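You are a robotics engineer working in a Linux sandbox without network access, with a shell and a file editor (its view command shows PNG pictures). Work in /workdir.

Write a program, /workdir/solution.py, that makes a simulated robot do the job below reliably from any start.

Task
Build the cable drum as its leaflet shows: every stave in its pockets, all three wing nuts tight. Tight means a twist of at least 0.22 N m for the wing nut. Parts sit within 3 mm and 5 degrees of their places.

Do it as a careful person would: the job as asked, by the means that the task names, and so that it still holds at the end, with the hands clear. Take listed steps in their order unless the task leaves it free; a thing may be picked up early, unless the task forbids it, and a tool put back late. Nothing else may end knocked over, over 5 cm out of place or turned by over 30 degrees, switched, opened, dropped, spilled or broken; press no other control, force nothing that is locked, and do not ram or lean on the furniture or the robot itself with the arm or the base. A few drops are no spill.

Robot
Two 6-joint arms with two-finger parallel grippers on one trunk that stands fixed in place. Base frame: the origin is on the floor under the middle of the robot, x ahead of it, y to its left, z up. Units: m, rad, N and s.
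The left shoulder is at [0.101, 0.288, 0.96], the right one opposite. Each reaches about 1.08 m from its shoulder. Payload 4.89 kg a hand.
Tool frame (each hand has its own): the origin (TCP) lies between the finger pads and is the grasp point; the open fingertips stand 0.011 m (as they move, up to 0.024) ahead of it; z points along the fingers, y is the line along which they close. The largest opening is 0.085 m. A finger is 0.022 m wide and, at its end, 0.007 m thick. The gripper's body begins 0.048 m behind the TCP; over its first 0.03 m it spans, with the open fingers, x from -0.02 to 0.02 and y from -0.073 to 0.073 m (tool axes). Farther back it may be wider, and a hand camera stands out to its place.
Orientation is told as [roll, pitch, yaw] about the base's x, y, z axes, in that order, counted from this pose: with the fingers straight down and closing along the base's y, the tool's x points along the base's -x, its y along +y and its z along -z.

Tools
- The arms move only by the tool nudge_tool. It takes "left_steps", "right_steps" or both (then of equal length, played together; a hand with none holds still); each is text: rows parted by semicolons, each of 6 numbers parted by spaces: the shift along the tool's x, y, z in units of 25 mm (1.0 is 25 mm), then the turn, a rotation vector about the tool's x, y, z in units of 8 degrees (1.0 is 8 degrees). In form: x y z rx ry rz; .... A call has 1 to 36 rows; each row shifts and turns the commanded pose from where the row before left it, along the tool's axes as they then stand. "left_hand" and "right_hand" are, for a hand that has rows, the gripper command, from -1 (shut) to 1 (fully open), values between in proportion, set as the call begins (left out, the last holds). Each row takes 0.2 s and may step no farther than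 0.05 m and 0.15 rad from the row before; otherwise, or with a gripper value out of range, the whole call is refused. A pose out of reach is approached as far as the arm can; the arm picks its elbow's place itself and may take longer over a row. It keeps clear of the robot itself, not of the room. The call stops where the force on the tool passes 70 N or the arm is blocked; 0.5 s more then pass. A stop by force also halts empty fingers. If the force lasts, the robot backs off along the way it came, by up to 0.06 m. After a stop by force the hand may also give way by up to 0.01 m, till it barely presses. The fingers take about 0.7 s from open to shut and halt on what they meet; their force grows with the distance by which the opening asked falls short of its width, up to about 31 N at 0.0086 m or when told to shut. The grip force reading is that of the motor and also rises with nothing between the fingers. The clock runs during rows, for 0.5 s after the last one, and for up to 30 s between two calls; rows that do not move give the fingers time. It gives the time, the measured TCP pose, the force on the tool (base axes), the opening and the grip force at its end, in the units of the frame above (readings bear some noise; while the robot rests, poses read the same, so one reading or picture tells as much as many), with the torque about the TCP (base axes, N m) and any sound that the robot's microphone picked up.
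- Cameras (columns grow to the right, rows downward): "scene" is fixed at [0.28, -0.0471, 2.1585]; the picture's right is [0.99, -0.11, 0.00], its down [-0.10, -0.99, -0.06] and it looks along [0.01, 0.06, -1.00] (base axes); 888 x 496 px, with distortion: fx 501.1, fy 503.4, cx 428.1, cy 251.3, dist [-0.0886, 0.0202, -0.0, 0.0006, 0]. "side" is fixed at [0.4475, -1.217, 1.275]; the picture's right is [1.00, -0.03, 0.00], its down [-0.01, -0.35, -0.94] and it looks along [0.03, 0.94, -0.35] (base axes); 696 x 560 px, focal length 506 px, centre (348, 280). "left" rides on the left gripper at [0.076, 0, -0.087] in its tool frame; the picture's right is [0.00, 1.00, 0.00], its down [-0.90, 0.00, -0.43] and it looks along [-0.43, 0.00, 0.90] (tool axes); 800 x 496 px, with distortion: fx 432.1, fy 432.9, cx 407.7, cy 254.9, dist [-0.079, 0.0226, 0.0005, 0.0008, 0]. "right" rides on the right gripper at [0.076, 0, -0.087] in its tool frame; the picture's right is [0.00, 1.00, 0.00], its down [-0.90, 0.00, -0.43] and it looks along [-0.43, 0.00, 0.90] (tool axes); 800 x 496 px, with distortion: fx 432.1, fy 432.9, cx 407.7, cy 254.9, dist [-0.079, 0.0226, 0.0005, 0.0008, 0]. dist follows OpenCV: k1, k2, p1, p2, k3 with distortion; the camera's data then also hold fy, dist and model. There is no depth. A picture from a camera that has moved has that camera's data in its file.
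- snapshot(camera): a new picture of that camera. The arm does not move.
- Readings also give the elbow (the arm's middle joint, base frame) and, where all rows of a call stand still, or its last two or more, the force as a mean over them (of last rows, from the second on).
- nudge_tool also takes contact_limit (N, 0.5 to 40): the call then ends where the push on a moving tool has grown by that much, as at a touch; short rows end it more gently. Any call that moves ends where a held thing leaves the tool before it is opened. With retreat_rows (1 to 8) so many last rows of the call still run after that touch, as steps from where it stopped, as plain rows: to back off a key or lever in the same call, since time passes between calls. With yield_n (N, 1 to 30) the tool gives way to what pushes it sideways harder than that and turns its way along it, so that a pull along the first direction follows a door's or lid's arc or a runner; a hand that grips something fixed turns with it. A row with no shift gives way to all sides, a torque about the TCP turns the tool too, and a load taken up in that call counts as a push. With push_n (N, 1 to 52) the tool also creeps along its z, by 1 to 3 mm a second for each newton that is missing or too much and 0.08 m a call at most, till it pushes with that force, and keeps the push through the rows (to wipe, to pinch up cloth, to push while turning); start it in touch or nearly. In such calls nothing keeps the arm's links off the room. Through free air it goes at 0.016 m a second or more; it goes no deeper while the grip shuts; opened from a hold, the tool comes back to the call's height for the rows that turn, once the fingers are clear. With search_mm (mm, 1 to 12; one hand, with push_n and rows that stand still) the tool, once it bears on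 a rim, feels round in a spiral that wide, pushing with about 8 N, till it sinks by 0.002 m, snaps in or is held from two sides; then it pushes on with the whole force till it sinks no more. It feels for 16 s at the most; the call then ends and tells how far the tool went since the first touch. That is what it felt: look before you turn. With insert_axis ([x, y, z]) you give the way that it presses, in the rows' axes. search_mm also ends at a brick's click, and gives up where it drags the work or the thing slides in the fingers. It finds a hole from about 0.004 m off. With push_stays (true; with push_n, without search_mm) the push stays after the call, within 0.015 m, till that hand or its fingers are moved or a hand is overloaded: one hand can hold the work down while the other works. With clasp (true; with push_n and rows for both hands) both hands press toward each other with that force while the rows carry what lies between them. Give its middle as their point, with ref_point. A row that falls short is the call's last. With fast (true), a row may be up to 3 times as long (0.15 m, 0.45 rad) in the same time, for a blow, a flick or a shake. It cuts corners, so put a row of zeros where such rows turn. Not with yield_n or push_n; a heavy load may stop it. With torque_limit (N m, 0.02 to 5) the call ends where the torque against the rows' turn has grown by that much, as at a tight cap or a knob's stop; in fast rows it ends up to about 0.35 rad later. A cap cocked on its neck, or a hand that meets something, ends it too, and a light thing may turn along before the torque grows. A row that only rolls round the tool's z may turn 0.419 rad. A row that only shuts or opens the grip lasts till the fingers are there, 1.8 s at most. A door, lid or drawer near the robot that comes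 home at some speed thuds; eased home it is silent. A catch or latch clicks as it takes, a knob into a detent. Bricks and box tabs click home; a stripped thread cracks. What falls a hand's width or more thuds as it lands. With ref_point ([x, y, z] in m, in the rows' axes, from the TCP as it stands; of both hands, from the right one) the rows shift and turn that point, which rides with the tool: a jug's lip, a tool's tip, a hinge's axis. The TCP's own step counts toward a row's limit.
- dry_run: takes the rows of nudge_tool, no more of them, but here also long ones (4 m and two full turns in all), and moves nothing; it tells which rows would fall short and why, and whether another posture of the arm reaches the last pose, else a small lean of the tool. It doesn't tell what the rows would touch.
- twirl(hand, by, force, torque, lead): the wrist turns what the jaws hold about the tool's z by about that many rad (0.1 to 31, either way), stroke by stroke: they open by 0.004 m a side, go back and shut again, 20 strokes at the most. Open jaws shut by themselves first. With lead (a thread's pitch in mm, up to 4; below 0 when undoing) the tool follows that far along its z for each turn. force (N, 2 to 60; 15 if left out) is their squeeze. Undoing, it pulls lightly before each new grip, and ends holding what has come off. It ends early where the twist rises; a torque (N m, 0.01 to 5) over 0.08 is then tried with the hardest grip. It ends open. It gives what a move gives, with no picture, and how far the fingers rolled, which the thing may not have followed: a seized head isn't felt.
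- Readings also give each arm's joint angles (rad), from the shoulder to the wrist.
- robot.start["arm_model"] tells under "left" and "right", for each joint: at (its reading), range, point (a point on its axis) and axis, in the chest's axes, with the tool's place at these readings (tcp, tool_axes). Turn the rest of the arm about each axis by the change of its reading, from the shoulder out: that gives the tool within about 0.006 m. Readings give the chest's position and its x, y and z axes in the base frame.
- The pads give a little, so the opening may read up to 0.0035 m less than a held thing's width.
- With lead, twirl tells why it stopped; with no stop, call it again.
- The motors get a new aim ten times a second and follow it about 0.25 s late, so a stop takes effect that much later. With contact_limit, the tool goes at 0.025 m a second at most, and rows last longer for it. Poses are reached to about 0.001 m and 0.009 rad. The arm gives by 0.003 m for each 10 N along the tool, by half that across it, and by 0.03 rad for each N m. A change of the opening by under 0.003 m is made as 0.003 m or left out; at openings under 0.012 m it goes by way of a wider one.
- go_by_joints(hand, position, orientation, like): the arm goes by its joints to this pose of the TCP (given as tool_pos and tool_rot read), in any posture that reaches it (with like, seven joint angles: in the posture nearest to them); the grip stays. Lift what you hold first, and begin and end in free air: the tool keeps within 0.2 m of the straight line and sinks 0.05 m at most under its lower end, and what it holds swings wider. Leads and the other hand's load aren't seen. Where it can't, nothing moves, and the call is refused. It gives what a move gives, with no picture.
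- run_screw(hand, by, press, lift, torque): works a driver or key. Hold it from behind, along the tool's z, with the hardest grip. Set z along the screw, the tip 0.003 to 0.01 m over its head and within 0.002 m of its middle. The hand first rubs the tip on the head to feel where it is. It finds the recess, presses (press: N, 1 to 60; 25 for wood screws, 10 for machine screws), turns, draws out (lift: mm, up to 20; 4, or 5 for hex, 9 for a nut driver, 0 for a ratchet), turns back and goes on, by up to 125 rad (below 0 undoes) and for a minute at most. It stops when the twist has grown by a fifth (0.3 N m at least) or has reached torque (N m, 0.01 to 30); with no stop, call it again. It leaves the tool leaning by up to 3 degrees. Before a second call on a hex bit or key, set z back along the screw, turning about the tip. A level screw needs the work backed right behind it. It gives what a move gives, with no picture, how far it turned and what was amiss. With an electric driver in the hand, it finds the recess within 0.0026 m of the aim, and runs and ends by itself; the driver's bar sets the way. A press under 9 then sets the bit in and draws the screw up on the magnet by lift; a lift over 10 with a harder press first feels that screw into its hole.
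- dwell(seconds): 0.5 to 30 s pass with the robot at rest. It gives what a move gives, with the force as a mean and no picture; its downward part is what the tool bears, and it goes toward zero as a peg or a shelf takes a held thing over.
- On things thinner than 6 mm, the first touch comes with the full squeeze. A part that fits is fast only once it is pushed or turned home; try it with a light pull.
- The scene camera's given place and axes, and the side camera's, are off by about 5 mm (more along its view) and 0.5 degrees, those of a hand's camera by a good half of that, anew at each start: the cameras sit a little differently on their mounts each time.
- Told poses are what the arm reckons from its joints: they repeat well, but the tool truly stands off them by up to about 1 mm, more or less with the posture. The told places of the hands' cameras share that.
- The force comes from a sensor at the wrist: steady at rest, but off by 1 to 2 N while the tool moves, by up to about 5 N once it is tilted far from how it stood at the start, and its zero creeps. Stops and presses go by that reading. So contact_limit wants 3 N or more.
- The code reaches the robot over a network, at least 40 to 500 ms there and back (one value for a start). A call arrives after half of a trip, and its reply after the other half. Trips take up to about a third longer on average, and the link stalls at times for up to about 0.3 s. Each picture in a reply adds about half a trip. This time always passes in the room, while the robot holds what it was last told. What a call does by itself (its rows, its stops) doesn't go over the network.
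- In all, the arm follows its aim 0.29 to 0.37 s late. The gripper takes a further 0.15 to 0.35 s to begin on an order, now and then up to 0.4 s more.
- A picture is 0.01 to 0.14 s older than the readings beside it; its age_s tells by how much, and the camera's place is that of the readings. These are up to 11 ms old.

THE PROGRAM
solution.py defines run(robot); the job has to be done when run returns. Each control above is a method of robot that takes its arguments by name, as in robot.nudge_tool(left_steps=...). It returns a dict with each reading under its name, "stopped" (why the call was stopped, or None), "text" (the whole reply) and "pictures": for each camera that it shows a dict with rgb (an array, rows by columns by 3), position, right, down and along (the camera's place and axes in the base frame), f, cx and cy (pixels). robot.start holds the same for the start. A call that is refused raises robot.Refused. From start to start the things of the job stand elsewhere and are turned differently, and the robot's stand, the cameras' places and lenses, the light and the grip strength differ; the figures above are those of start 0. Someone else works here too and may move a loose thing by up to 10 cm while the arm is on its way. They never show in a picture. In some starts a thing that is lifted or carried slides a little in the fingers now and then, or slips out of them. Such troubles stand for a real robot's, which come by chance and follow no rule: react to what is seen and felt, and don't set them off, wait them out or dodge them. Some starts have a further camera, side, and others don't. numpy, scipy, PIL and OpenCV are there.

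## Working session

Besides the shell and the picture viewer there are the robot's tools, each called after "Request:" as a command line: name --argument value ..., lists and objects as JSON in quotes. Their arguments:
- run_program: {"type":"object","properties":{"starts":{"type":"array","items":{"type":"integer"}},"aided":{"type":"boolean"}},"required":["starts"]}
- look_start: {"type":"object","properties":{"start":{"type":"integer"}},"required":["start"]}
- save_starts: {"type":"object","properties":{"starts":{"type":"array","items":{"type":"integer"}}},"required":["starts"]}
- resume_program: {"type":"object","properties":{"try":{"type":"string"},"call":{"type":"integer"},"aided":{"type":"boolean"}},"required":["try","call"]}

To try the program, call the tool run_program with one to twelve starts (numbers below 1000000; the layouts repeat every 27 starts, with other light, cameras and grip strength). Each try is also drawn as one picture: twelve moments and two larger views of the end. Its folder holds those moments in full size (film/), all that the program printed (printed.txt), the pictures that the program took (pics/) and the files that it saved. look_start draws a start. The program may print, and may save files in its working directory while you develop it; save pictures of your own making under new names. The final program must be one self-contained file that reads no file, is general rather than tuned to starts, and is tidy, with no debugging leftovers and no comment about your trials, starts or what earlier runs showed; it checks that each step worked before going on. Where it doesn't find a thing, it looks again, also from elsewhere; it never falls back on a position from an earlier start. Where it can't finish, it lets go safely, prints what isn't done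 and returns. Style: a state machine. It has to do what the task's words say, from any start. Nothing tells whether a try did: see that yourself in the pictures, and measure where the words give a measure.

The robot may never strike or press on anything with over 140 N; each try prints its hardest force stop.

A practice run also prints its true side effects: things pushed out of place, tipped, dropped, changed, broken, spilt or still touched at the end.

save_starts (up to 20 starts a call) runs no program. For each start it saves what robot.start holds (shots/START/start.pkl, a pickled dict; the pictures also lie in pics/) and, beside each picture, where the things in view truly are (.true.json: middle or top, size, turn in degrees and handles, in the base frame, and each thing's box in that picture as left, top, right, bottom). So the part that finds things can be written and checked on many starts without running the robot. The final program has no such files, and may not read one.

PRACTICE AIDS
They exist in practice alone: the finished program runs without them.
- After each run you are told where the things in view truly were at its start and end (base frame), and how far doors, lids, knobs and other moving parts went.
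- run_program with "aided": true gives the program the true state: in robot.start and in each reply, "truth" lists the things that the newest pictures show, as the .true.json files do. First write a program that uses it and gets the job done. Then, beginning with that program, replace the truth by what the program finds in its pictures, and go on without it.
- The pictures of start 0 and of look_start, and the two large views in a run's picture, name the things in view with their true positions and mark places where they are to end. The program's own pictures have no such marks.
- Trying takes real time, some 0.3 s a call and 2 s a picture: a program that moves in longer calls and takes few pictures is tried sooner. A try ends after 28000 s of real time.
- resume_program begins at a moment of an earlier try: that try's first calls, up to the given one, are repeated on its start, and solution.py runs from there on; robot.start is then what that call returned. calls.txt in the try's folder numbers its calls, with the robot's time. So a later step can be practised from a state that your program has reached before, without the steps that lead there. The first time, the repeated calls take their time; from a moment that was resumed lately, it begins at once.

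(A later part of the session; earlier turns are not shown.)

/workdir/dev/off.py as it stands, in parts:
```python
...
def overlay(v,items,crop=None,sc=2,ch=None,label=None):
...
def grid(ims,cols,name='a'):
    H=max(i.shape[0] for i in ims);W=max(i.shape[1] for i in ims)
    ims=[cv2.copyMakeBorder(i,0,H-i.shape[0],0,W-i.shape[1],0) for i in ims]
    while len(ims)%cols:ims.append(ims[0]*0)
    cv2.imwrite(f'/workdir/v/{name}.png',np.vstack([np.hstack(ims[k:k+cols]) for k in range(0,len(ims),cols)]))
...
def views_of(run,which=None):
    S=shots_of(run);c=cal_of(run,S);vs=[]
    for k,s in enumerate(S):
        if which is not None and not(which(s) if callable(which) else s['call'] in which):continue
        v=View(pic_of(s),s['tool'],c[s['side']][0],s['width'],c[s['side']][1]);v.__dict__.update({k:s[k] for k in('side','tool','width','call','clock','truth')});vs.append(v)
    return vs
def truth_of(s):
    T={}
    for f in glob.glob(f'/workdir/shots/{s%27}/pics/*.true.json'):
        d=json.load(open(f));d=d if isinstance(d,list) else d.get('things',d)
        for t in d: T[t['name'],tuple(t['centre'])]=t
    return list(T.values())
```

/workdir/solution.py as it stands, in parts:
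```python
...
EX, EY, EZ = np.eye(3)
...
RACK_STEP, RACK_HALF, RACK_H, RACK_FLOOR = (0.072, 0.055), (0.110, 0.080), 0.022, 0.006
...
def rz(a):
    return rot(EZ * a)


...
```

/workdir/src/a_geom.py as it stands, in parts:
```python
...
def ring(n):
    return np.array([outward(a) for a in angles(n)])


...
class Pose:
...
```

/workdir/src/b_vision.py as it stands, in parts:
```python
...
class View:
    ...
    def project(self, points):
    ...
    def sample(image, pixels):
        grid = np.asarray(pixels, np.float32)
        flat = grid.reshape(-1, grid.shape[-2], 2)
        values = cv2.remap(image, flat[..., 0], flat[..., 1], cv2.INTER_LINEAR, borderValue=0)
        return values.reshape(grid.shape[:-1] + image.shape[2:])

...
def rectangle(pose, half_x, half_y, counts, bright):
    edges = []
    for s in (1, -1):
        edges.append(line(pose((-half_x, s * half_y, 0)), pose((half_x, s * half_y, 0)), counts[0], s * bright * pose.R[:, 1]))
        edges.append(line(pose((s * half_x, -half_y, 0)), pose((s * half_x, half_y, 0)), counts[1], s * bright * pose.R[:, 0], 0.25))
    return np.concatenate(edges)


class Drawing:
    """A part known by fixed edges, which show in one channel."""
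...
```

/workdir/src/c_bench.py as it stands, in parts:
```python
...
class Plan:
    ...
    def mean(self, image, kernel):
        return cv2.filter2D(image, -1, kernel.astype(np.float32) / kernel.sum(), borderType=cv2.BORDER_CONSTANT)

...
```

```bash
cd /workdir && cat dev/base.py dev/e7.py dev/e8.py dev/e9.py && ls runs shots v && nproc && free -g
```

```text
import numpy as np, cv2, pickle, time
from scipy.spatial.transform import Rotation as Rot
np.set_printoptions(precision=4,suppress=True,linewidth=200)
DOWN=np.diag([-1.,1,-1])
def rot(v): return Rot.from_rotvec(np.asarray(v,float)).as_matrix()
def rx(a): return rot([a,0,0])
def ry(a): return rot([0,a,0])
def rz(a): return rot([0,0,a])
def wrap(a,p=2*np.pi): return (a+p/2)%p-p/2
def rpyR(r): return Rot.from_euler('xyz',r).as_matrix()@DOWN
def ori(yaw=0,tilt=0): return rz(yaw)@ry(-tilt)@DOWN
R0=np.array([[-1.,0,0],[0,0,1],[0,1,0]])
MIR=np.diag([1.,-1,1])
def ik(h,p,R):
    p=np.array(p,float)
    if h=='left': p=MIR@p;R=MIR@R@MIR
    w=p-0.242*R[:,2]-[0.06,-0.42,0.96]
    d=np.hypot(w[0],w[1]);q0=np.arctan2(w[1],w[0])-np.arcsin(0.134/d);r=np.sqrt(d*d-0.134**2)
    M=rz(-q0)@R@R0.T;z=M[:,1]
    q5=np.arccos(z[1]);psi=np.arctan2(-z[0],-z[2])
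    N=rx(q5)@ry(-psi)@M;q6=np.arctan2(N[0,2],N[0,0])
    u,v=r-0.1*np.cos(psi),w[2]+0.1*np.sin(psi);L=np.hypot(u,v)
    q3=np.arccos(np.clip((L*L-0.425**2-0.392**2)/(2*0.425*0.392),-1,1))
    q1=np.arctan2(u,v)-np.arctan2(0.392*np.sin(q3),0.425+0.392*np.cos(q3))
    return np.array([q0,q1,0,q3,q1+q3-psi,q5,q6]),L
def swing(a,b):
    c=np.cross(a,b);s=np.linalg.norm(c)
    return np.zeros(3) if s<1e-9 else c/s*np.arctan2(s,a@b)
class Bot:
    def __init__(s,robot):
        s.r=robot; s.last=robot.start; s.cmd={h:s.pose(h) for h in('left','right')}
    def pose(s,h): return np.array(s.last[h+'_tool_pos']), rpyR(s.last[h+'_tool_rot'])
    def leg(s,h,p0,Ra,p1,Rb,step=0.045,turn=0.14):
        sw=swing(Ra[:,2],Rb[:,2]);T=(rot(sw)@Ra).T@Rb;tw=np.arctan2(T[1,0],T[0,0])
        dq=(ik(h,p1,Rb)[0][6]-ik(h,p0,Ra)[0][6])*(1 if h=='right' else -1)
        tw+=2*np.pi*np.round((dq-tw)/(2*np.pi))
        n=int(max(1,np.ceil(np.linalg.norm(p1-p0)/step),np.ceil(np.hypot(np.linalg.norm(sw),tw)/turn)))
        return [(p0+(p1-p0)*t,rot(sw*t)@Ra@rz(tw*t)) for t in np.arange(1,n+1)/n]
    def play(s,h,poses,grip=None,quiet=False,**kw):
        while poses:
            p,R=s.cmd[h];rows=[]
            for q,Q in poses[:36]:
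                rows.append(np.r_[R.T@(q-p)/0.025,Rot.from_matrix(R.T@Q).as_rotvec()/np.radians(8)]);p,R=q,Q
            poses=poses[36:]
            a={h+'_steps':';'.join(' '.join('%.5f'%v for v in r) for r in rows)}
            if grip is not None:a[h+'_hand']=grip
            s.last=s.r.nudge_tool(**a,**kw)
            s.cmd[h]=s.pose(h) if s.last['stopped'] else (p,R)
            if s.last['stopped']:break
        mp,mR=s.pose(h)
        if not quiet: print(h[0],'->',p,'err mm',((mp-p)*1000).round(1),'mrad',(Rot.from_matrix(mR@R.T).as_rotvec()*1000).round(0),'F',s.last[h+'_contact_force'],'T',s.last[h+'_wrist_torque'],'w',s.last[h+'_width'],s.last[h+'_finger_force'],s.last['stopped'],'t',s.last['clock'])
        return s.last
    def move(s,h,p,R=None,grip=None,step=0.045,still=1,**kw):
        p0,Ra=s.cmd[h];p=np.array(p,float)
        if R is None:R=Ra
        q,L=ik(h,p,R)
        if L>0.812 or abs(q[6])>3.03: print('!! reach',L,q)
        return s.play(h,s.leg(h,p0,Ra,p,R,step)+[(p,R)]*still,grip,**kw)
    def by(s,h,d,**kw): return s.move(h,s.cmd[h][0]+d,**kw)
    def grip(s,h,w,n=5,**kw): return s.play(h,[s.cmd[h]]*n,grip=float(np.clip(w/0.085*2-1,-1,1)),**kw)
    def snap(s,cam,name=None):
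        r=s.r.snapshot(camera=cam)
        p=r['pictures'][cam]
        if name:
            pickle.dump({'pic':p,'truth':r.get('truth'),'read':{k:v for k,v in r.items() if k not in('pictures',)},'last':{k:v for k,v in s.last.items() if k not in('pictures',)}},open(name+'.pkl','wb'))
            cv2.imwrite(name+'.png',p['rgb'][:,:,::-1])
        return p
    def look(s,h,target,dist,tilt,yaw=0,grip=None,name=None):
        R=ori(yaw,tilt)
        along=R@np.array([-0.43,0,0.9025])
        p=np.array(target)-along*dist-R@np.array([0.076,0,-0.087])
        s.move(h,p,R,grip=grip,still=2)
        if name:s.snap(h,name)
def run(robot):
    print('can read:', _os.path.exists('/workdir/shots/0/start.pkl'), _os.getcwd())
    robot=Logged(robot);rd=dict(robot.start)
    print(list(rd))
    if 'left_tool_pos' not in rd: rd.update(robot.dwell(seconds=0.5))
    a=Arm(robot,'left',rd);a.mount=Pose([0.07586529757236542, 0.0008214891970452402, -0.08357264591727359],rot([-0.35024654052692505, -0.3497976562317947, 1.5405467180502534]));a.mat=np.array([0.633,1,0.8222])
    f=fit([a.look()],NUT,Pose([0.6494,0.2599,0.74],rz(deg(61))),[.005,.005,0,0,0,.1],(8,4,2));print(show(f.pose),f.support)
    g=Pose(f.pose.p+EZ*(0.0095+fingertip(NUT_SPAN)),facing(f.pose.yaw-np.pi/2))
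    a.move(g,opening=0.05,step=0.02);tell(a)
    for k in range(2): a.move(g);tell(a,'again')
    f=fit([a.look()],NUT,f.pose,[.005,.005,0,0,0,.1],(8,4,2));print(show(f.pose),f.support)
    a.grip(0);tell(a)
    held=a.pose.inv()@f.pose
    a.move(a.pose.at_height(0.94));tell(a)
    f=fit([a.look()],NUT,a.pose@held,[.003,.003,0,0,0.02,.05],(8,4,2));print(show(held),show(a.pose.inv()@f.pose),f.support)
    held=a.pose.inv()@f.pose
    B=np.array([0.7120,0.0305,0.872])
    R=facing(deg(-62.6))
    off=R@held.p
    a.move(Pose(B+EZ*0.03-off,R));tell(a);a.look()
    a.move(Pose(B+EZ*0.02-off,R));tell(a);a.look()
    g=Pose(B+EZ*0.003-off,R);print('goal',g.p)
    for k in range(3): a.move(g);tell(a,'again')
    a.look()
    print(a.feel(g.moved(-EZ*0.008),4));tell(a,'touch');a.look()
    print(robot.twirl(hand='left',by=7,force=15,lead=1.25)['text']);rd.update(robot.last);a.look()
    for k in range(2):
        print(robot.twirl(hand='left',by=20,force=15,lead=1.25,torque=0.3)['text']);rd.update(robot.last);a.look()
    a.move(a.pose.moved(EZ*0.03));a.look()
def run(robot):
    robot=Logged(robot);rd=dict(robot.start)
    a=Arm(robot,'left',rd);a.mount=Pose([0.07586529757236542, 0.0008214891970452402, -0.08357264591727359],rot([-0.35024654052692505, -0.3497976562317947, 1.5405467180502534]));a.mat=np.array([0.633,1,0.8222])
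    N=Pose([0.6495,0.2600,0.74],rz(deg(61.2)))
    g=Pose(N.p+EZ*(0.011+fingertip(NUT_SPAN)),facing(N.yaw-np.pi/2))
    a.move(g,opening=0.05,step=0.02)
    a.grip(0)
    held=a.pose.inv()@N
    a.move(a.pose.at_height(0.94))
    B=np.array([0.7120,0.0305,0.872])
    R=facing(deg(80));off=R@held.p
    g=Pose(B+EZ*0.002-off,R)
    a.move(g.moved(EZ*0.02),g)
    for d in (0.001,0.0017,0.0024,0.0032,0):
        a.move(g.moved(EX*d))
        a.feel(g.moved(EX*d-EZ*0.008),4);tell(a,f'd {d} base {(a.pose@held).p-B}')
        if d: a.move(a.pose.at_height(g.p[2]))
    axis=a.pose.p.copy();z0=axis[2];print('roll',posture('left',a.pose).roll)
    def roll(angle,n,**k):
        s=a.pose;return a.play([s@Pose(R=rz(angle*t/n)) for t in range(1,n+1)],**k)
    a.move(a.pose.moved(-EZ*0.0006))
    done=0
    for k in range(11):
        st=roll(np.pi,8,torque_limit=0.1);tell(a,f'fwd{k}')
        if st: break
        a.grip(0.047)
        if k%3==0:a.look()
        roll(-np.pi,8)
        a.move(Pose([axis[0],axis[1],z0-(k+1.5)*PITCH/2],facing(a.pose.yaw+np.pi)))
        a.grip(0);tell(a,'   grip')
    for k in range(60):
        st=roll(0.12 if abs(rd['left_wrist_torque'][2])<0.05 else 0.04,2);tell(a,'step')
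        if abs(rd['left_wrist_torque'][2])>0.7 or posture('left',a.pose).roll>2.9: break
    a.look()
    a.grip(0.047);tell(a);a.look();a.move(a.pose.moved(EZ*0.03));a.look()
def run(robot):
    robot=Logged(robot);rd=dict(robot.start)
    L,R=Arm(robot,'left',rd),Arm(robot,'right',rd)
    for a in (L,R):
        a.mount=find_mount(robot.start['pictures'][a.side]) or CAMERA
    for a,vs in ((R,[(0.68,-0.14,1.08,0),(0.80,-0.2,1.08,8),(0.68,-0.40,1.08,0),(0.5,-0.45,1.08,0)]),(L,[(0.68,0.40,1.08,0),(0.86,0.36,1.08,8),(0.82,0.12,1.08,15),(0.68,0.12,1.08,0)])):
        for x,y,z,t in vs:
            g=Pose([x,y,z],facing(0,deg(t)));a.move(g)
            if x>0.6:a.look()
    print('ok')
runs:
003_start0
004_start0
005_start0
005_start17
006_start0
007_start0
008_start0
009_start1
009_start10
009_start11
009_start12
009_start2
009_start3
009_start4
009_start5
009_start6
009_start7
009_start8
009_start9

shots:
0
1
10
11
12
13
14
15
16
17
18
19
2
20
21
22
23
24
25
26
27
28
3
4
5
54
6
7
8
9

v:
a.png
b.png
scenes0.png
scenes1.png
scenes2.png
2
               total        used        free      shared  buff/cache   available
Mem:               3           0           3           0           0           3
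Swap:              0           0           0
```

View /workdir/start0/pics/000_scene.png

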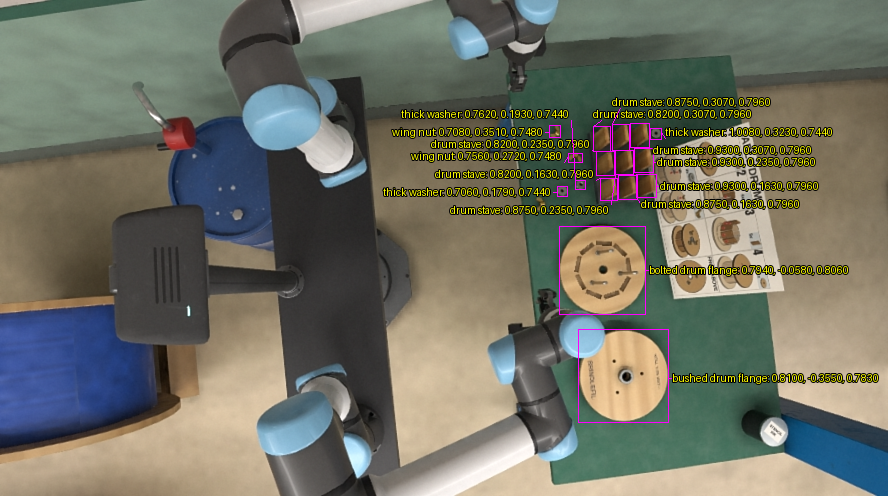

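View /workdir/start0/pics/000_side.png

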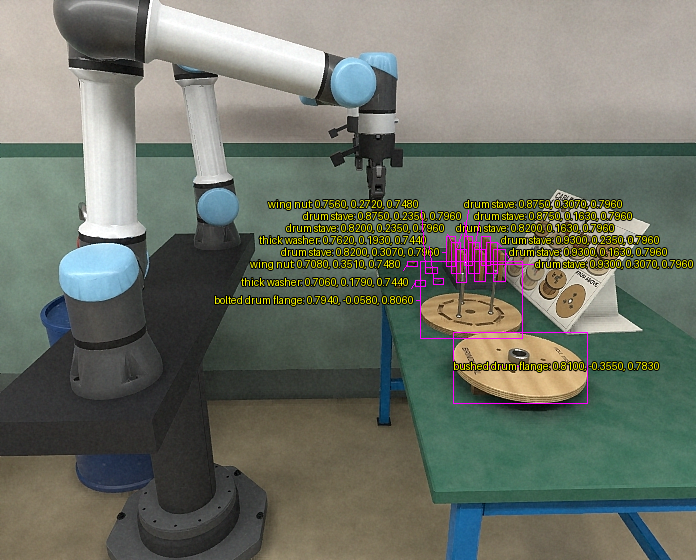

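```bash
cd /workdir && cat > /tmp/lay.py <<'E'
exec(open('/workdir/dev/off.py').read())
for s in range(27):
    T=truth_of(s)
    f=lambda k:' '.join('(%d,%d%s)'%(t['centre'][0]*1000,t['centre'][1]*1000,(',%d'%t['yaw']) if k in('nut','bolted') else '') for t in T if k in t['name'])
    st=[t['centre'] for t in T if 'stave' in t['name']]
    print(s,'B',f('bolted'),'C',f('bushed'),'R',(np.mean(st,0)[:2]*1000).round() ,'W',f('washer'),'N',f('nut'),set(t['name'] for t in T if not any(k in t['name'] for k in('bolted','bushed','stave','washer','nut'))))
E
python3 /tmp/lay.py
```

```text
0 B (794,-58,12) C (810,-355) R [875. 235.] W (706,179) (762,193) (1008,323) N (756,272,-17) (708,351,-126) set()
1 B (789,-87,-180) C (810,-355) R [875. 235.] W (677,247) (770,229) (914,90) N (625,-200,97) (719,103,59) set()
2 B (792,-55,74) C (810,-355) R [875. 235.] W (712,193) (1066,317) (723,310) N (701,373,-25) (617,301,-180) set()
3 B (858,-61,96) C (810,-355) R [875. 235.] W (638,218) (646,-130) (993,174) N (722,107,-172) (867,117,-9) set()
4 B (845,-31,-104) C (810,-355) R [875. 235.] W (728,194) (639,-80) (676,259) N (807,426,37) (635,315,-168) set()
5 B (784,-68,-84) C (810,-355) R [875. 235.] W (746,225) (763,370) (1049,148) N (791,107,-166) (671,203,59) set()
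6 B (882,-52,179) C (810,-355) R [875. 235.] W (679,22) (689,124) (678,178) N (751,119,-64) (695,-57,164) set()
7 B (831,-72,-85) C (810,-355) R [875. 235.] W (1089,265) (706,348) (682,256) N (617,201,-31) (731,175,-45) set()
8 B (846,-67,-101) C (810,-355) R [875. 235.] W (656,-186) (667,120) (1053,295) N (737,143,-105) (705,349,-20) set()
9 B (748,-80,86) C (810,-355) R [875. 235.] W (662,112) (769,412) (998,198) N (711,424,-40) (745,210,-119) set()
10 B (786,-47,102) C (810,-355) R [875. 235.] W (777,406) (968,41) (980,200) N (643,195,16) (720,341,-179) set()
11 B (852,19,-87) C (810,-255) R [875. 335.] W (732,224) (678,263) (752,400) N (762,522,73) (677,424,115) set()
12 B (817,35,179) C (810,-255) R [875. 335.] W (735,335) (685,297) (689,455) N (717,212,-75) (967,229,155) set()
13 B (836,-73,89) C (810,-355) R [875. 235.] W (1008,118) (720,239) (997,233) N (635,326,-108) (653,133,166) set()
14 B (831,-40,-177) C (810,-355) R [875. 235.] W (632,-73) (680,154) (779,143) N (644,-3,54) (623,244,-136) set()
15 B (825,-65,-88) C (810,-355) R [875. 235.] W (663,-152) (770,386) (704,433) N (900,100,81) (713,190,50) set()
16 B (882,-25,-5) C (810,-355) R [875. 235.] W (702,-24) (692,-97) (807,407) N (691,128,148) (670,243,147) set()
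17 B (800,-23,-97) C (810,-355) R [875. 235.] W (691,430) (712,273) (729,346) N (625,-46,61) (872,404,-23) set()
18 B (869,-46,101) C (810,-355) R [875. 235.] W (685,385) (716,207) (675,126) N (661,205,-48) (648,42,151) set()
19 B (902,-66,4) C (810,-355) R [875. 235.] W (699,168) (676,17) (1012,287) N (673,297,52) (757,381,96) set()
20 B (879,-71,176) C (810,-355) R [875. 235.] W (1036,167) (1045,328) (715,412) N (670,329,52) (632,395,-26) set()
21 B (849,-75,95) C (810,-355) R [875. 235.] W (985,117) (707,273) (766,221) N (684,113,-48) (640,-39,71) set()
22 B (883,-57,-86) C (810,-355) R [875. 235.] W (713,91) (680,232) (1049,244) N (749,155,-153) (641,100,-11) set()
23 B (777,-63,-1) C (810,-355) R [875. 235.] W (944,36) (1020,3) (767,103) N (657,216,-145) (691,329,-107) set()
24 B (865,-52,-84) C (810,-355) R [875. 235.] W (689,-32) (700,133) (638,348) N (640,137,-63) (741,408,-157) set()
25 B (856,-54,-87) C (810,-355) R [875. 235.] W (657,-105) (629,87) (690,122) N (749,374,149) (691,20,70) set()
26 B (871,-71,-96) C (810,-355) R [875. 235.] W (738,122) (1068,294) (696,179) N (960,168,75) (717,259,-88) set()
```

View /workdir/v/scenes0.png

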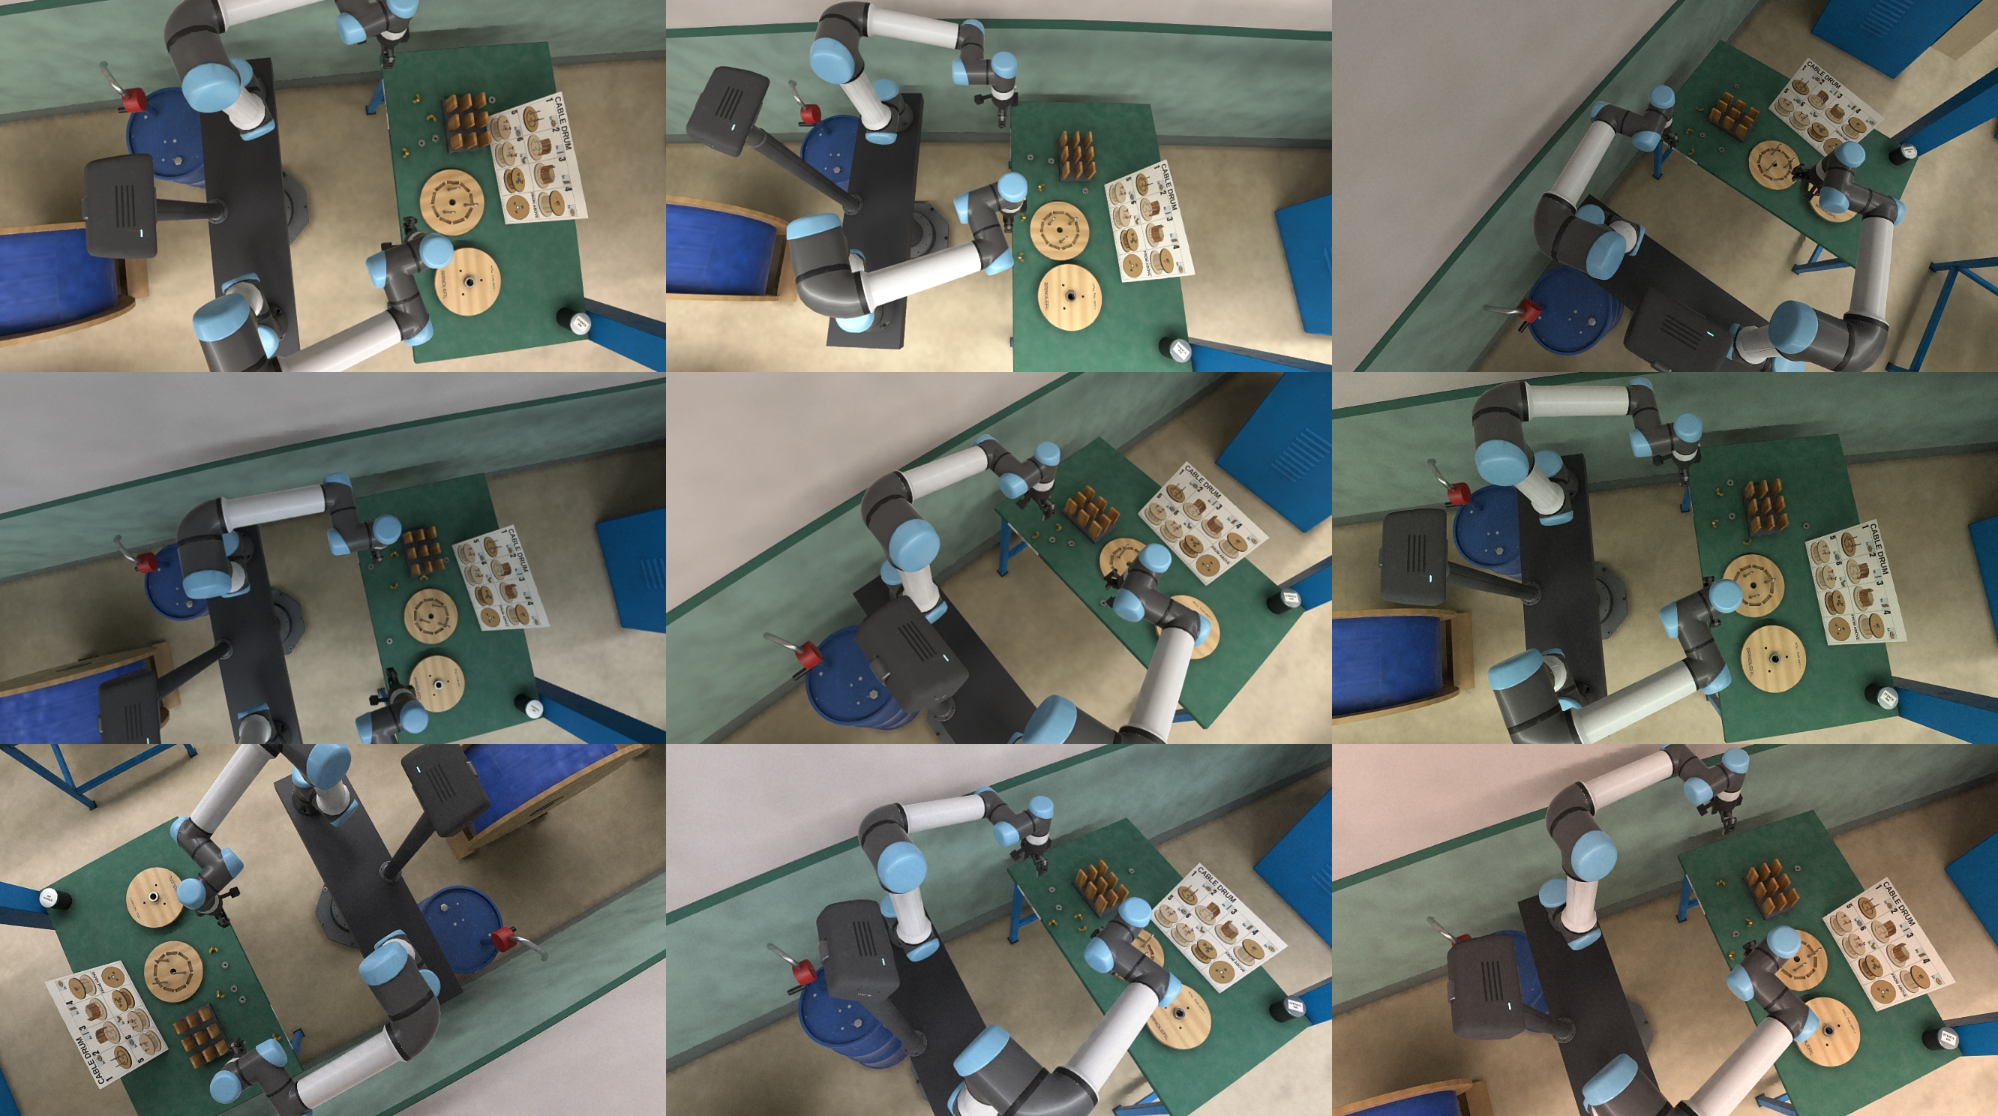

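```bash
cd /workdir && cat > /tmp/t2.py <<'E'
exec(open('/workdir/dev/off.py').read())
vs=views_of('009_start11')
R=Pose([0.875,0.335,0.74],rz(np.pi/2))
grid([overlay(v,[(RACK,R),(WASHER_ON_MAT,Pose([.752,.4,.74]))],sc=0.8,label=k) for k,v in enumerate(vs)],3)
E
python3 /tmp/t2.py; cat runs/005_start0/printed.txt | head -60; ls runs/005_start0 runs/006_start0
```

```text
l -> [0.55 0.35 1.1 ] err mm [-0.2  0.  -0.3] mrad [2. 0. 0.] F [0.2, 0.1, -0.1] T [-0.02, 0.03, -0.01] w 0.0852 0.0 None t 1.5
real 3.1684179306030273
r -> [ 0.7835 -0.0088  0.93  ] err mm [-0.8 -0.  -0.5] mrad [ 3.  1. -3.] F [-0.5, -0.1, -0.1] T [0.01, -0.08, -0.02] w 0.0296 0.1 None t 3.8
real 7.5817859172821045
r -> [ 0.7835 -0.0088  0.848 ] err mm [ 0.9 -0.   0.4] mrad [ 0. -2. -0.] F [-0.7, -0.4, 0.0] T [0.05, -0.1, 0.0] w 0.0296 0.1 None t 7.9
real 15.375914812088013
r -> [ 0.7844 -0.0088  0.8484] err mm [0. 0. 0.] mrad [0. 0. 0.] F [-0.5, -0.5, 0.1] T [0.01, -0.09, 0.01] w 0.0072 30.7 None t 9.2
real 19.6892991065979
real 22.611560821533203
r -> [0.7104 0.0292 0.8484] err mm [ 0.1 -0.  -0.1] mrad [2. 2. 0.] F [0.1, -1.0, -1.4] T [0.13, 0.02, 0.0] w 0.008 30.8 None t 12.2
real 31.045594930648804
r -> [0.7105 0.0292 0.8483] err mm [ 0.  -0.8  0.6] mrad [-5.  1.  2.] F [0.1, -0.7, 0.3] T [0.09, 0.01, -0.01] w 0.0304 0.0 None t 14.5
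r -> [0.7105 0.0284 0.9489] err mm [-0.8 -0.1 -0.2] mrad [0. 0. 0.] F [0.5, -0.2, 0.5] T [0.02, 0.06, -0.01] w 0.0304 0.1 None t 16.0
r -> [ 0.55 -0.4   1.05] err mm [ 0.2  0.1 -0.4] mrad [-1. -0.  2.] F [0.4, -0.2, 0.0] T [0.02, 0.06, -0.01] w 0.0848 0.1 None t 19.0
real 44.08151412010193
l -> [ 0.6907 -0.0708  0.9162] err mm [-0.2  0.   0.4] mrad [-1.  1. -2.] F [-0.5, 0.3, -0.3] T [-0.04, -0.07, 0.0] w 0.0852 0.0 None t 22.3
l -> [ 0.6997 -0.02    0.9452] err mm [ 0.1  0.1 -0.1] mrad [ 0. -4.  3.] F [-0.5, -0.2, -0.2] T [0.04, -0.06, -0.02] w 0.0852 0.1 None t 25.0
l -> [0.6271 0.058  0.8763] err mm [0.5 0.  0.8] mrad [2. 3. 2.] F [0.3, -1.3, -1.6] T [0.08, -0.04, 0.08] w 0.0852 0.1 None t 28.0
l -> [0.7302 0.0378 0.9162] err mm [-0.5  0.3 -0.1] mrad [-4.  1. -4.] F [-0.1, 0.2, -1.0] T [-0.05, -0.01, -0.01] w 0.0852 0.0 None t 30.9
flange [735.08 -11.78 755.1  305.54  -0.1   -1.77   1.84  -6.17   5.11  -6.41] 0.2 1186
real 74.2824170589447
l -> [0.82  0.163 0.9  ] err mm [ 0.  -0.4  0. ] mrad [ 0. -2.  5.] F [-0.4, -0.3, -0.4] T [0.05, -0.07, 0.01] w 0.03 0.0 None t 37.1
l -> [0.82  0.163 0.846] err mm [-0.4  0.4 -0.1] mrad [-0.  2. -2.] F [-0.4, 0.3, 0.0] T [-0.04, -0.07, 0.0] w 0.03 0.1 None t 38.5
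l -> [0.8196 0.1634 0.8459] err mm [ 0.  -0.1  0.1] mrad [ 0. -2. -0.] F [-0.2, 0.0, 0.0] T [-0.02, -0.03, 0.0] w 0.012 31.0 None t 40.0
l -> [0.8196 0.1633 0.876 ] err mm [ 0.1 -0.1 -0.1] mrad [-0.  2.  0.] F [0.2, -0.3, -0.6] T [0.04, 0.03, 0.0] w 0.012 30.9 None t 41.0
l -> [0.78  0.163 0.985] err mm [0.1 0.  0.2] mrad [0. 0. 0.] F [-0.1, 0.0, -0.8] T [-0.01, -0.02, -0.01] w 0.012 30.6 None t 42.5
l -> [0.8069 0.0109 0.985 ] err mm [-0.2 -0.8 -0.6] mrad [ 5.  1. -3.] F [0.0, 0.2, -0.4] T [-0.02, 0.02, 0.0] w 0.012 30.4 None t 44.2
l -> [0.8069 0.0109 0.865 ] err mm [0.4 0.4 0. ] mrad [-4.  2.  6.] F [0.8, -0.1, -0.6] T [0.01, 0.11, 0.0] w 0.012 31.1 None t 45.9
flange [734.93 -12.85 755.53 306.93] 0.15 231
l -> [0.8067 0.0099 0.858 ] err mm [-0.2  0.5  0.6] mrad [-5. -7. -3.] F [-0.6, 0.0, -0.7] T [0.0, -0.09, 0.0] w 0.012 30.6 None t 47.1
l -> [0.8067 0.0099 0.84  ] err mm [ 1.  -1.2  7.3] mrad [ 2.  1. -3.] F [0.2, -0.5, -0.7] T [-0.09, -0.05, -0.04] w 0.012 30.5 stopped in row 8 (left hand): the force on the tool changed by as much as was asked; the commanded pose now lies on the row's line, as far along as the tool got t 49.2
l -> [0.8077 0.0087 0.8473] err mm [ 0.  -0.1  0. ] mrad [0. 0. 0.] F [-0.3, 0.2, -0.8] T [-0.03, -0.04, 0.0] w 0.026 0.0 None t 50.6
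l -> [0.8077 0.0086 0.9173] err mm [-0.3  0.2 -0.5] mrad [0. 0. 0.] F [-0.1, 0.0, -0.7] T [-0.01, -0.01, -0.01] w 0.026 0.2 None t 51.9
real 127.91420841217041
l -> [0.82  0.235 0.9  ] err mm [-0.1  0.3  0.4] mrad [ 2. -2. -4.] F [0.0, -0.4, -0.5] T [0.07, 0.0, -0.01] w 0.03 0.1 None t 53.9
l -> [0.82  0.235 0.846] err mm [-0.1 -0.2 -0.1] mrad [ 1. -0.  2.] F [-0.4, 0.6, 0.3] T [-0.08, -0.05, 0.0] w 0.03 0.1 None t 55.3
l -> [0.8199 0.2348 0.8459] err mm [ 0.1 -0.1 -0.4] mrad [-0. -2. -0.] F [0.0, 0.0, -0.2] T [-0.01, 0.01, 0.01] w 0.012 30.9 None t 56.8
l -> [0.82   0.2347 0.8755] err mm [ 0.5 -0.1  0.3] mrad [0. 0. 0.] F [0.0, -0.2, -1.1] T [0.04, 0.0, 0.0] w 0.012 31.4 None t 57.8
l -> [0.78  0.235 0.985] err mm [-0.2  0.9  0.1] mrad [0. 2. 0.] F [0.4, -0.6, -1.7] T [0.08, 0.05, -0.02] w 0.012 31.0 None t 59.3
l -> [0.7753 0.0507 0.985 ] err mm [ 0.6 -0.7  0.5] mrad [-3.  4.  4.] F [-0.1, 0.1, -0.7] T [-0.02, 0.0, -0.01] w 0.012 30.8 None t 63.4
l -> [0.7753 0.0507 0.865 ] err mm [0.1 0.5 0.2] mrad [-4. -0. -3.] F [-0.3, 0.0, -0.5] T [0.01, -0.05, 0.01] w 0.012 31.2 None t 65.1
flange [735.02 -12.87 754.58 305.44] 0.17 224
l -> [0.7755 0.0506 0.858 ] err mm [-0.3 -0.6 -0.8] mrad [ 5. -1.  6.] F [0.2, 0.3, -0.2] T [-0.05, 0.03, 0.01] w 0.012 31.0 None t 66.3
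l -> [0.7755 0.0506 0.84  ] err mm [ 0.1 -0.2  6.5] mrad [-1. -2. -5.] F [-0.2, -0.4, 0.4] T [-0.11, 0.05, -0.01] w 0.012 30.5 stopped in row 7 (left hand): the force on the tool changed by as much as was asked; the commanded pose now lies on the row's line, as far along as the tool got t 68.2
l -> [0.7756 0.0504 0.8465] err mm [0. 0. 0.] mrad [0. 0. 0.] F [0.0, 0.0, -0.5] T [-0.01, 0.0, 0.01] w 0.026 0.0 None t 69.5
l -> [0.7756 0.0504 0.9165] err mm [ 0.3  0.  -0. ] mrad [0. 0. 0.] F [-0.3, -0.2, -0.7] T [0.03, -0.05, -0.01] w 0.026 0.0 None t 70.8
real 185.02686476707458
l -> [0.82  0.307 0.9  ] err mm [-0.3  0.3 -0.1] mrad [0. 0. 2.] F [0.1, -0.5, -0.9] T [0.07, 0.03, 0.0] w 0.03 0.1 None t 74.8
l -> [0.82  0.307 0.846] err mm [ 0.   0.1 -1. ] mrad [-0.  2. -2.] F [0.0, 0.4, 0.1] T [-0.06, 0.01, 0.0] w 0.03 0.1 None t 76.1
l -> [0.82   0.3071 0.845 ] err mm [ 0.1 -0.1  0.2] mrad [0. 0. 0.] F [0.0, -0.2, 0.6] T [0.03, 0.02, 0.01] w 0.012 30.7 None t 77.5
l -> [0.8201 0.307  0.8752] err mm [-0.1  0.1  0.6] mrad [0. 0. 0.] F [0.0, -0.1, -1.2] T [0.01, 0.01, -0.01] w 0.012 31.1 None t 78.6
l -> [0.78  0.307 0.985] err mm [-0.1 -0.3  0.1] mrad [0. 0. 0.] F [0.4, -0.2, -0.8] T [0.02, 0.06, 0.0] w 0.012 30.7 None t 80.0
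l -> [0.7252 0.0618 0.985 ] err mm [-0.1  0.2  0.5] mrad [2. 3. 2.] F [0.2, -0.5, -0.5] T [0.08, 0.05, 0.0] w 0.012 30.8 None t 83.1
l -> [0.7252 0.0618 0.865 ] err mm [ 0.8 -0.4 -0.1] mrad [ 1. -5.  2.] F [0.2, -0.5, -0.2] T [0.08, 0.04, -0.01] w 0.012 31.3 None t 84.8
flange [735.18 -12.67 755.17 305.47] 0.17 209
l -> [0.7254 0.062  0.858 ] err mm [-0.4 -0.7  0.4] mrad [ 1.  4. -7.] F [0.3, 0.3, -0.3] T [-0.03, 0.06, 0.01] w 0.012 30.6 None t 85.9
l -> [0.7254 0.062  0.84  ] err mm [-0.1  0.3  6.5] mrad [-10.  -1.   2.] F [0.2, 0.0, 1.1] T [-0.12, -0.03, -0.01] w 0.012 30.5 stopped in row 7 (left hand): the force on the tool changed by as much as was asked; the commanded pose now lies on the row's line, as far along as the tool got t 87.9
l -> [0.7253 0.0623 0.8465] err mm [ 0.  -0.1 -0.1] mrad [0. 0. 0.] F [-0.2, 0.0, 0.0] T [-0.01, -0.02, 0.02] w 0.026 0.1 None t 89.2
l -> [0.7253 0.0622 0.9164] err mm [ 0.   0.  -0.2] mrad [0. 0. 0.] F [0.7, -0.1, -0.6] T [0.01, 0.1, -0.01] w 0.026 0.0 None t 90.4
real 240.2194221019745
runs/005_start0:
boltgrip.pkl
boltgrip.png
calls.txt
done0.pkl
done0.png
done1.pkl
done1.png
film
film.png
hand0.pkl
hand0.png
hand1.pkl
hand1.png
hover0.pkl
hover0.png
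hover1.pkl
hover1.png
hover2.pkl
hover2.png
hover3.pkl
hover3.png
hover4.pkl
hover4.png
hover5.pkl
hover5.png
hover6.pkl
hover6.png
hover7.pkl
hover7.png
hover8.pkl
hover8.png
pics
pre0.pkl
pre0.png
pre1.pkl
pre1.png
printed.txt
solution.py
state.pk

runs/006_start0:
calls.txt
cov0.pkl
cov0.png
cov1.pkl
cov1.png
cov2.pkl
cov2.png
cov3.pkl
cov3.png
cov4.pkl
cov4.png
cov5.pkl
cov5.png
film
film.png
n0.pkl
n0.png
n1.pkl
n1.png
n2.pkl
n2.png
n3.pkl
n3.png
n4.pkl
n4.png
n5.pkl
n5.png
pics
printed.txt
ring.pkl
ring.png
solution.py
state.pk
w0.pkl
w0.png
w1.pkl
w1.png
w2.pkl
w2.png
w3.pkl
w3.png
w4.pkl
w4.png
```

View /workdir/v/a.png

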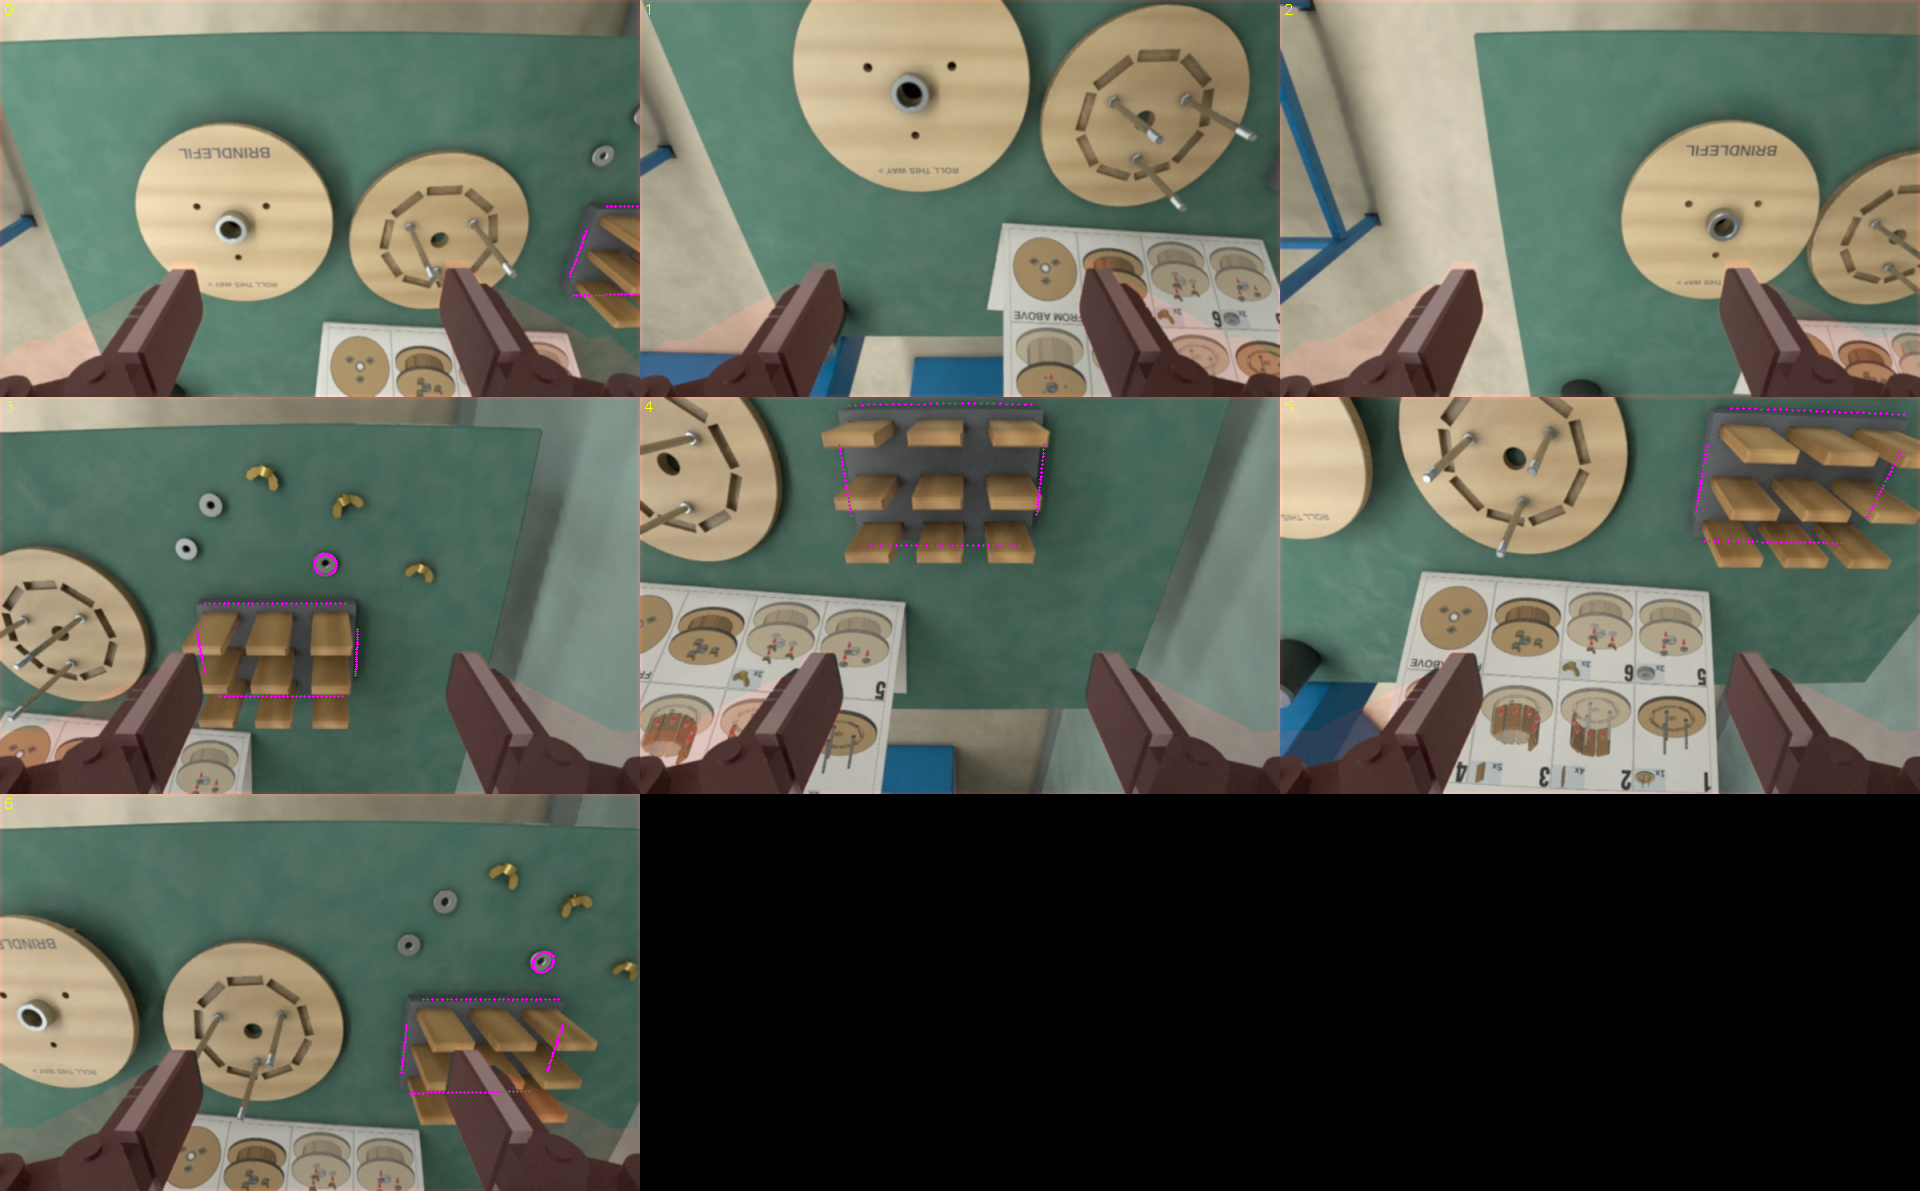

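```bash
cd /workdir && cat > /tmp/t3.py <<'E'
exec(open('/workdir/dev/off.py').read())
ims=[]
for s in (11,3):
  vs=views_of(f'009_start{s}')
  R=Pose([0.875,0.335 if s==11 else 0.235,0.74],rz(np.pi/2))
  for k in (3,4,6):
    v=vs[k];c=v.project(R.p+EZ*0.03)
    ims.append(overlay(v,[(RACK,R),(Drawing('bare',[rectangle(Pose(),*RACK_HALF,(30,20),-1)]),R)],crop=(c[0]-160,c[1]-120,c[0]+160,c[1]+120),sc=2,label=k))
grid(ims,3)
vs=views_of('009_start11')
for k in (3,6):
    v=vs[k]
    for w in ([.752,.4,.748],[.732,.224,.748],[.678,.263,.748]):
        px=v.project(np.array(w)+ring(8)*0.01);print(k,w,v.sample(v.rgb,px).mean(0),v.sample(v.images['is_grey'],px).mean(), 'mat',v.sample(v.rgb,v.project(np.array(w)+ring(8)*0.025)).mean(0))
E
python3 /tmp/t3.py
```

```text
3 [0.752, 0.4, 0.748] [87.3516 87.1263 82.0762] 1.0 mat [43.1248 70.2524 58.1556]
3 [0.732, 0.224, 0.748] [153.8392 160.3123 155.9893] 1.0 mat [49.7759 77.7429 65.1449]
3 [0.678, 0.263, 0.748] [135.0773 138.9735 134.2833] 1.0 mat [52.2438 81.3429 68.2477]
6 [0.752, 0.4, 0.748] [84.248  87.5564 81.514 ] 1.0 mat [38.2901 63.5561 52.3114]
6 [0.732, 0.224, 0.748] [85.5572 85.5389 80.7936] 1.0 mat [45.1165 73.2116 60.3071]
6 [0.678, 0.263, 0.748] [91.3671 91.6548 87.1839] 1.0 mat [46.7081 75.3177 62.9575]
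```

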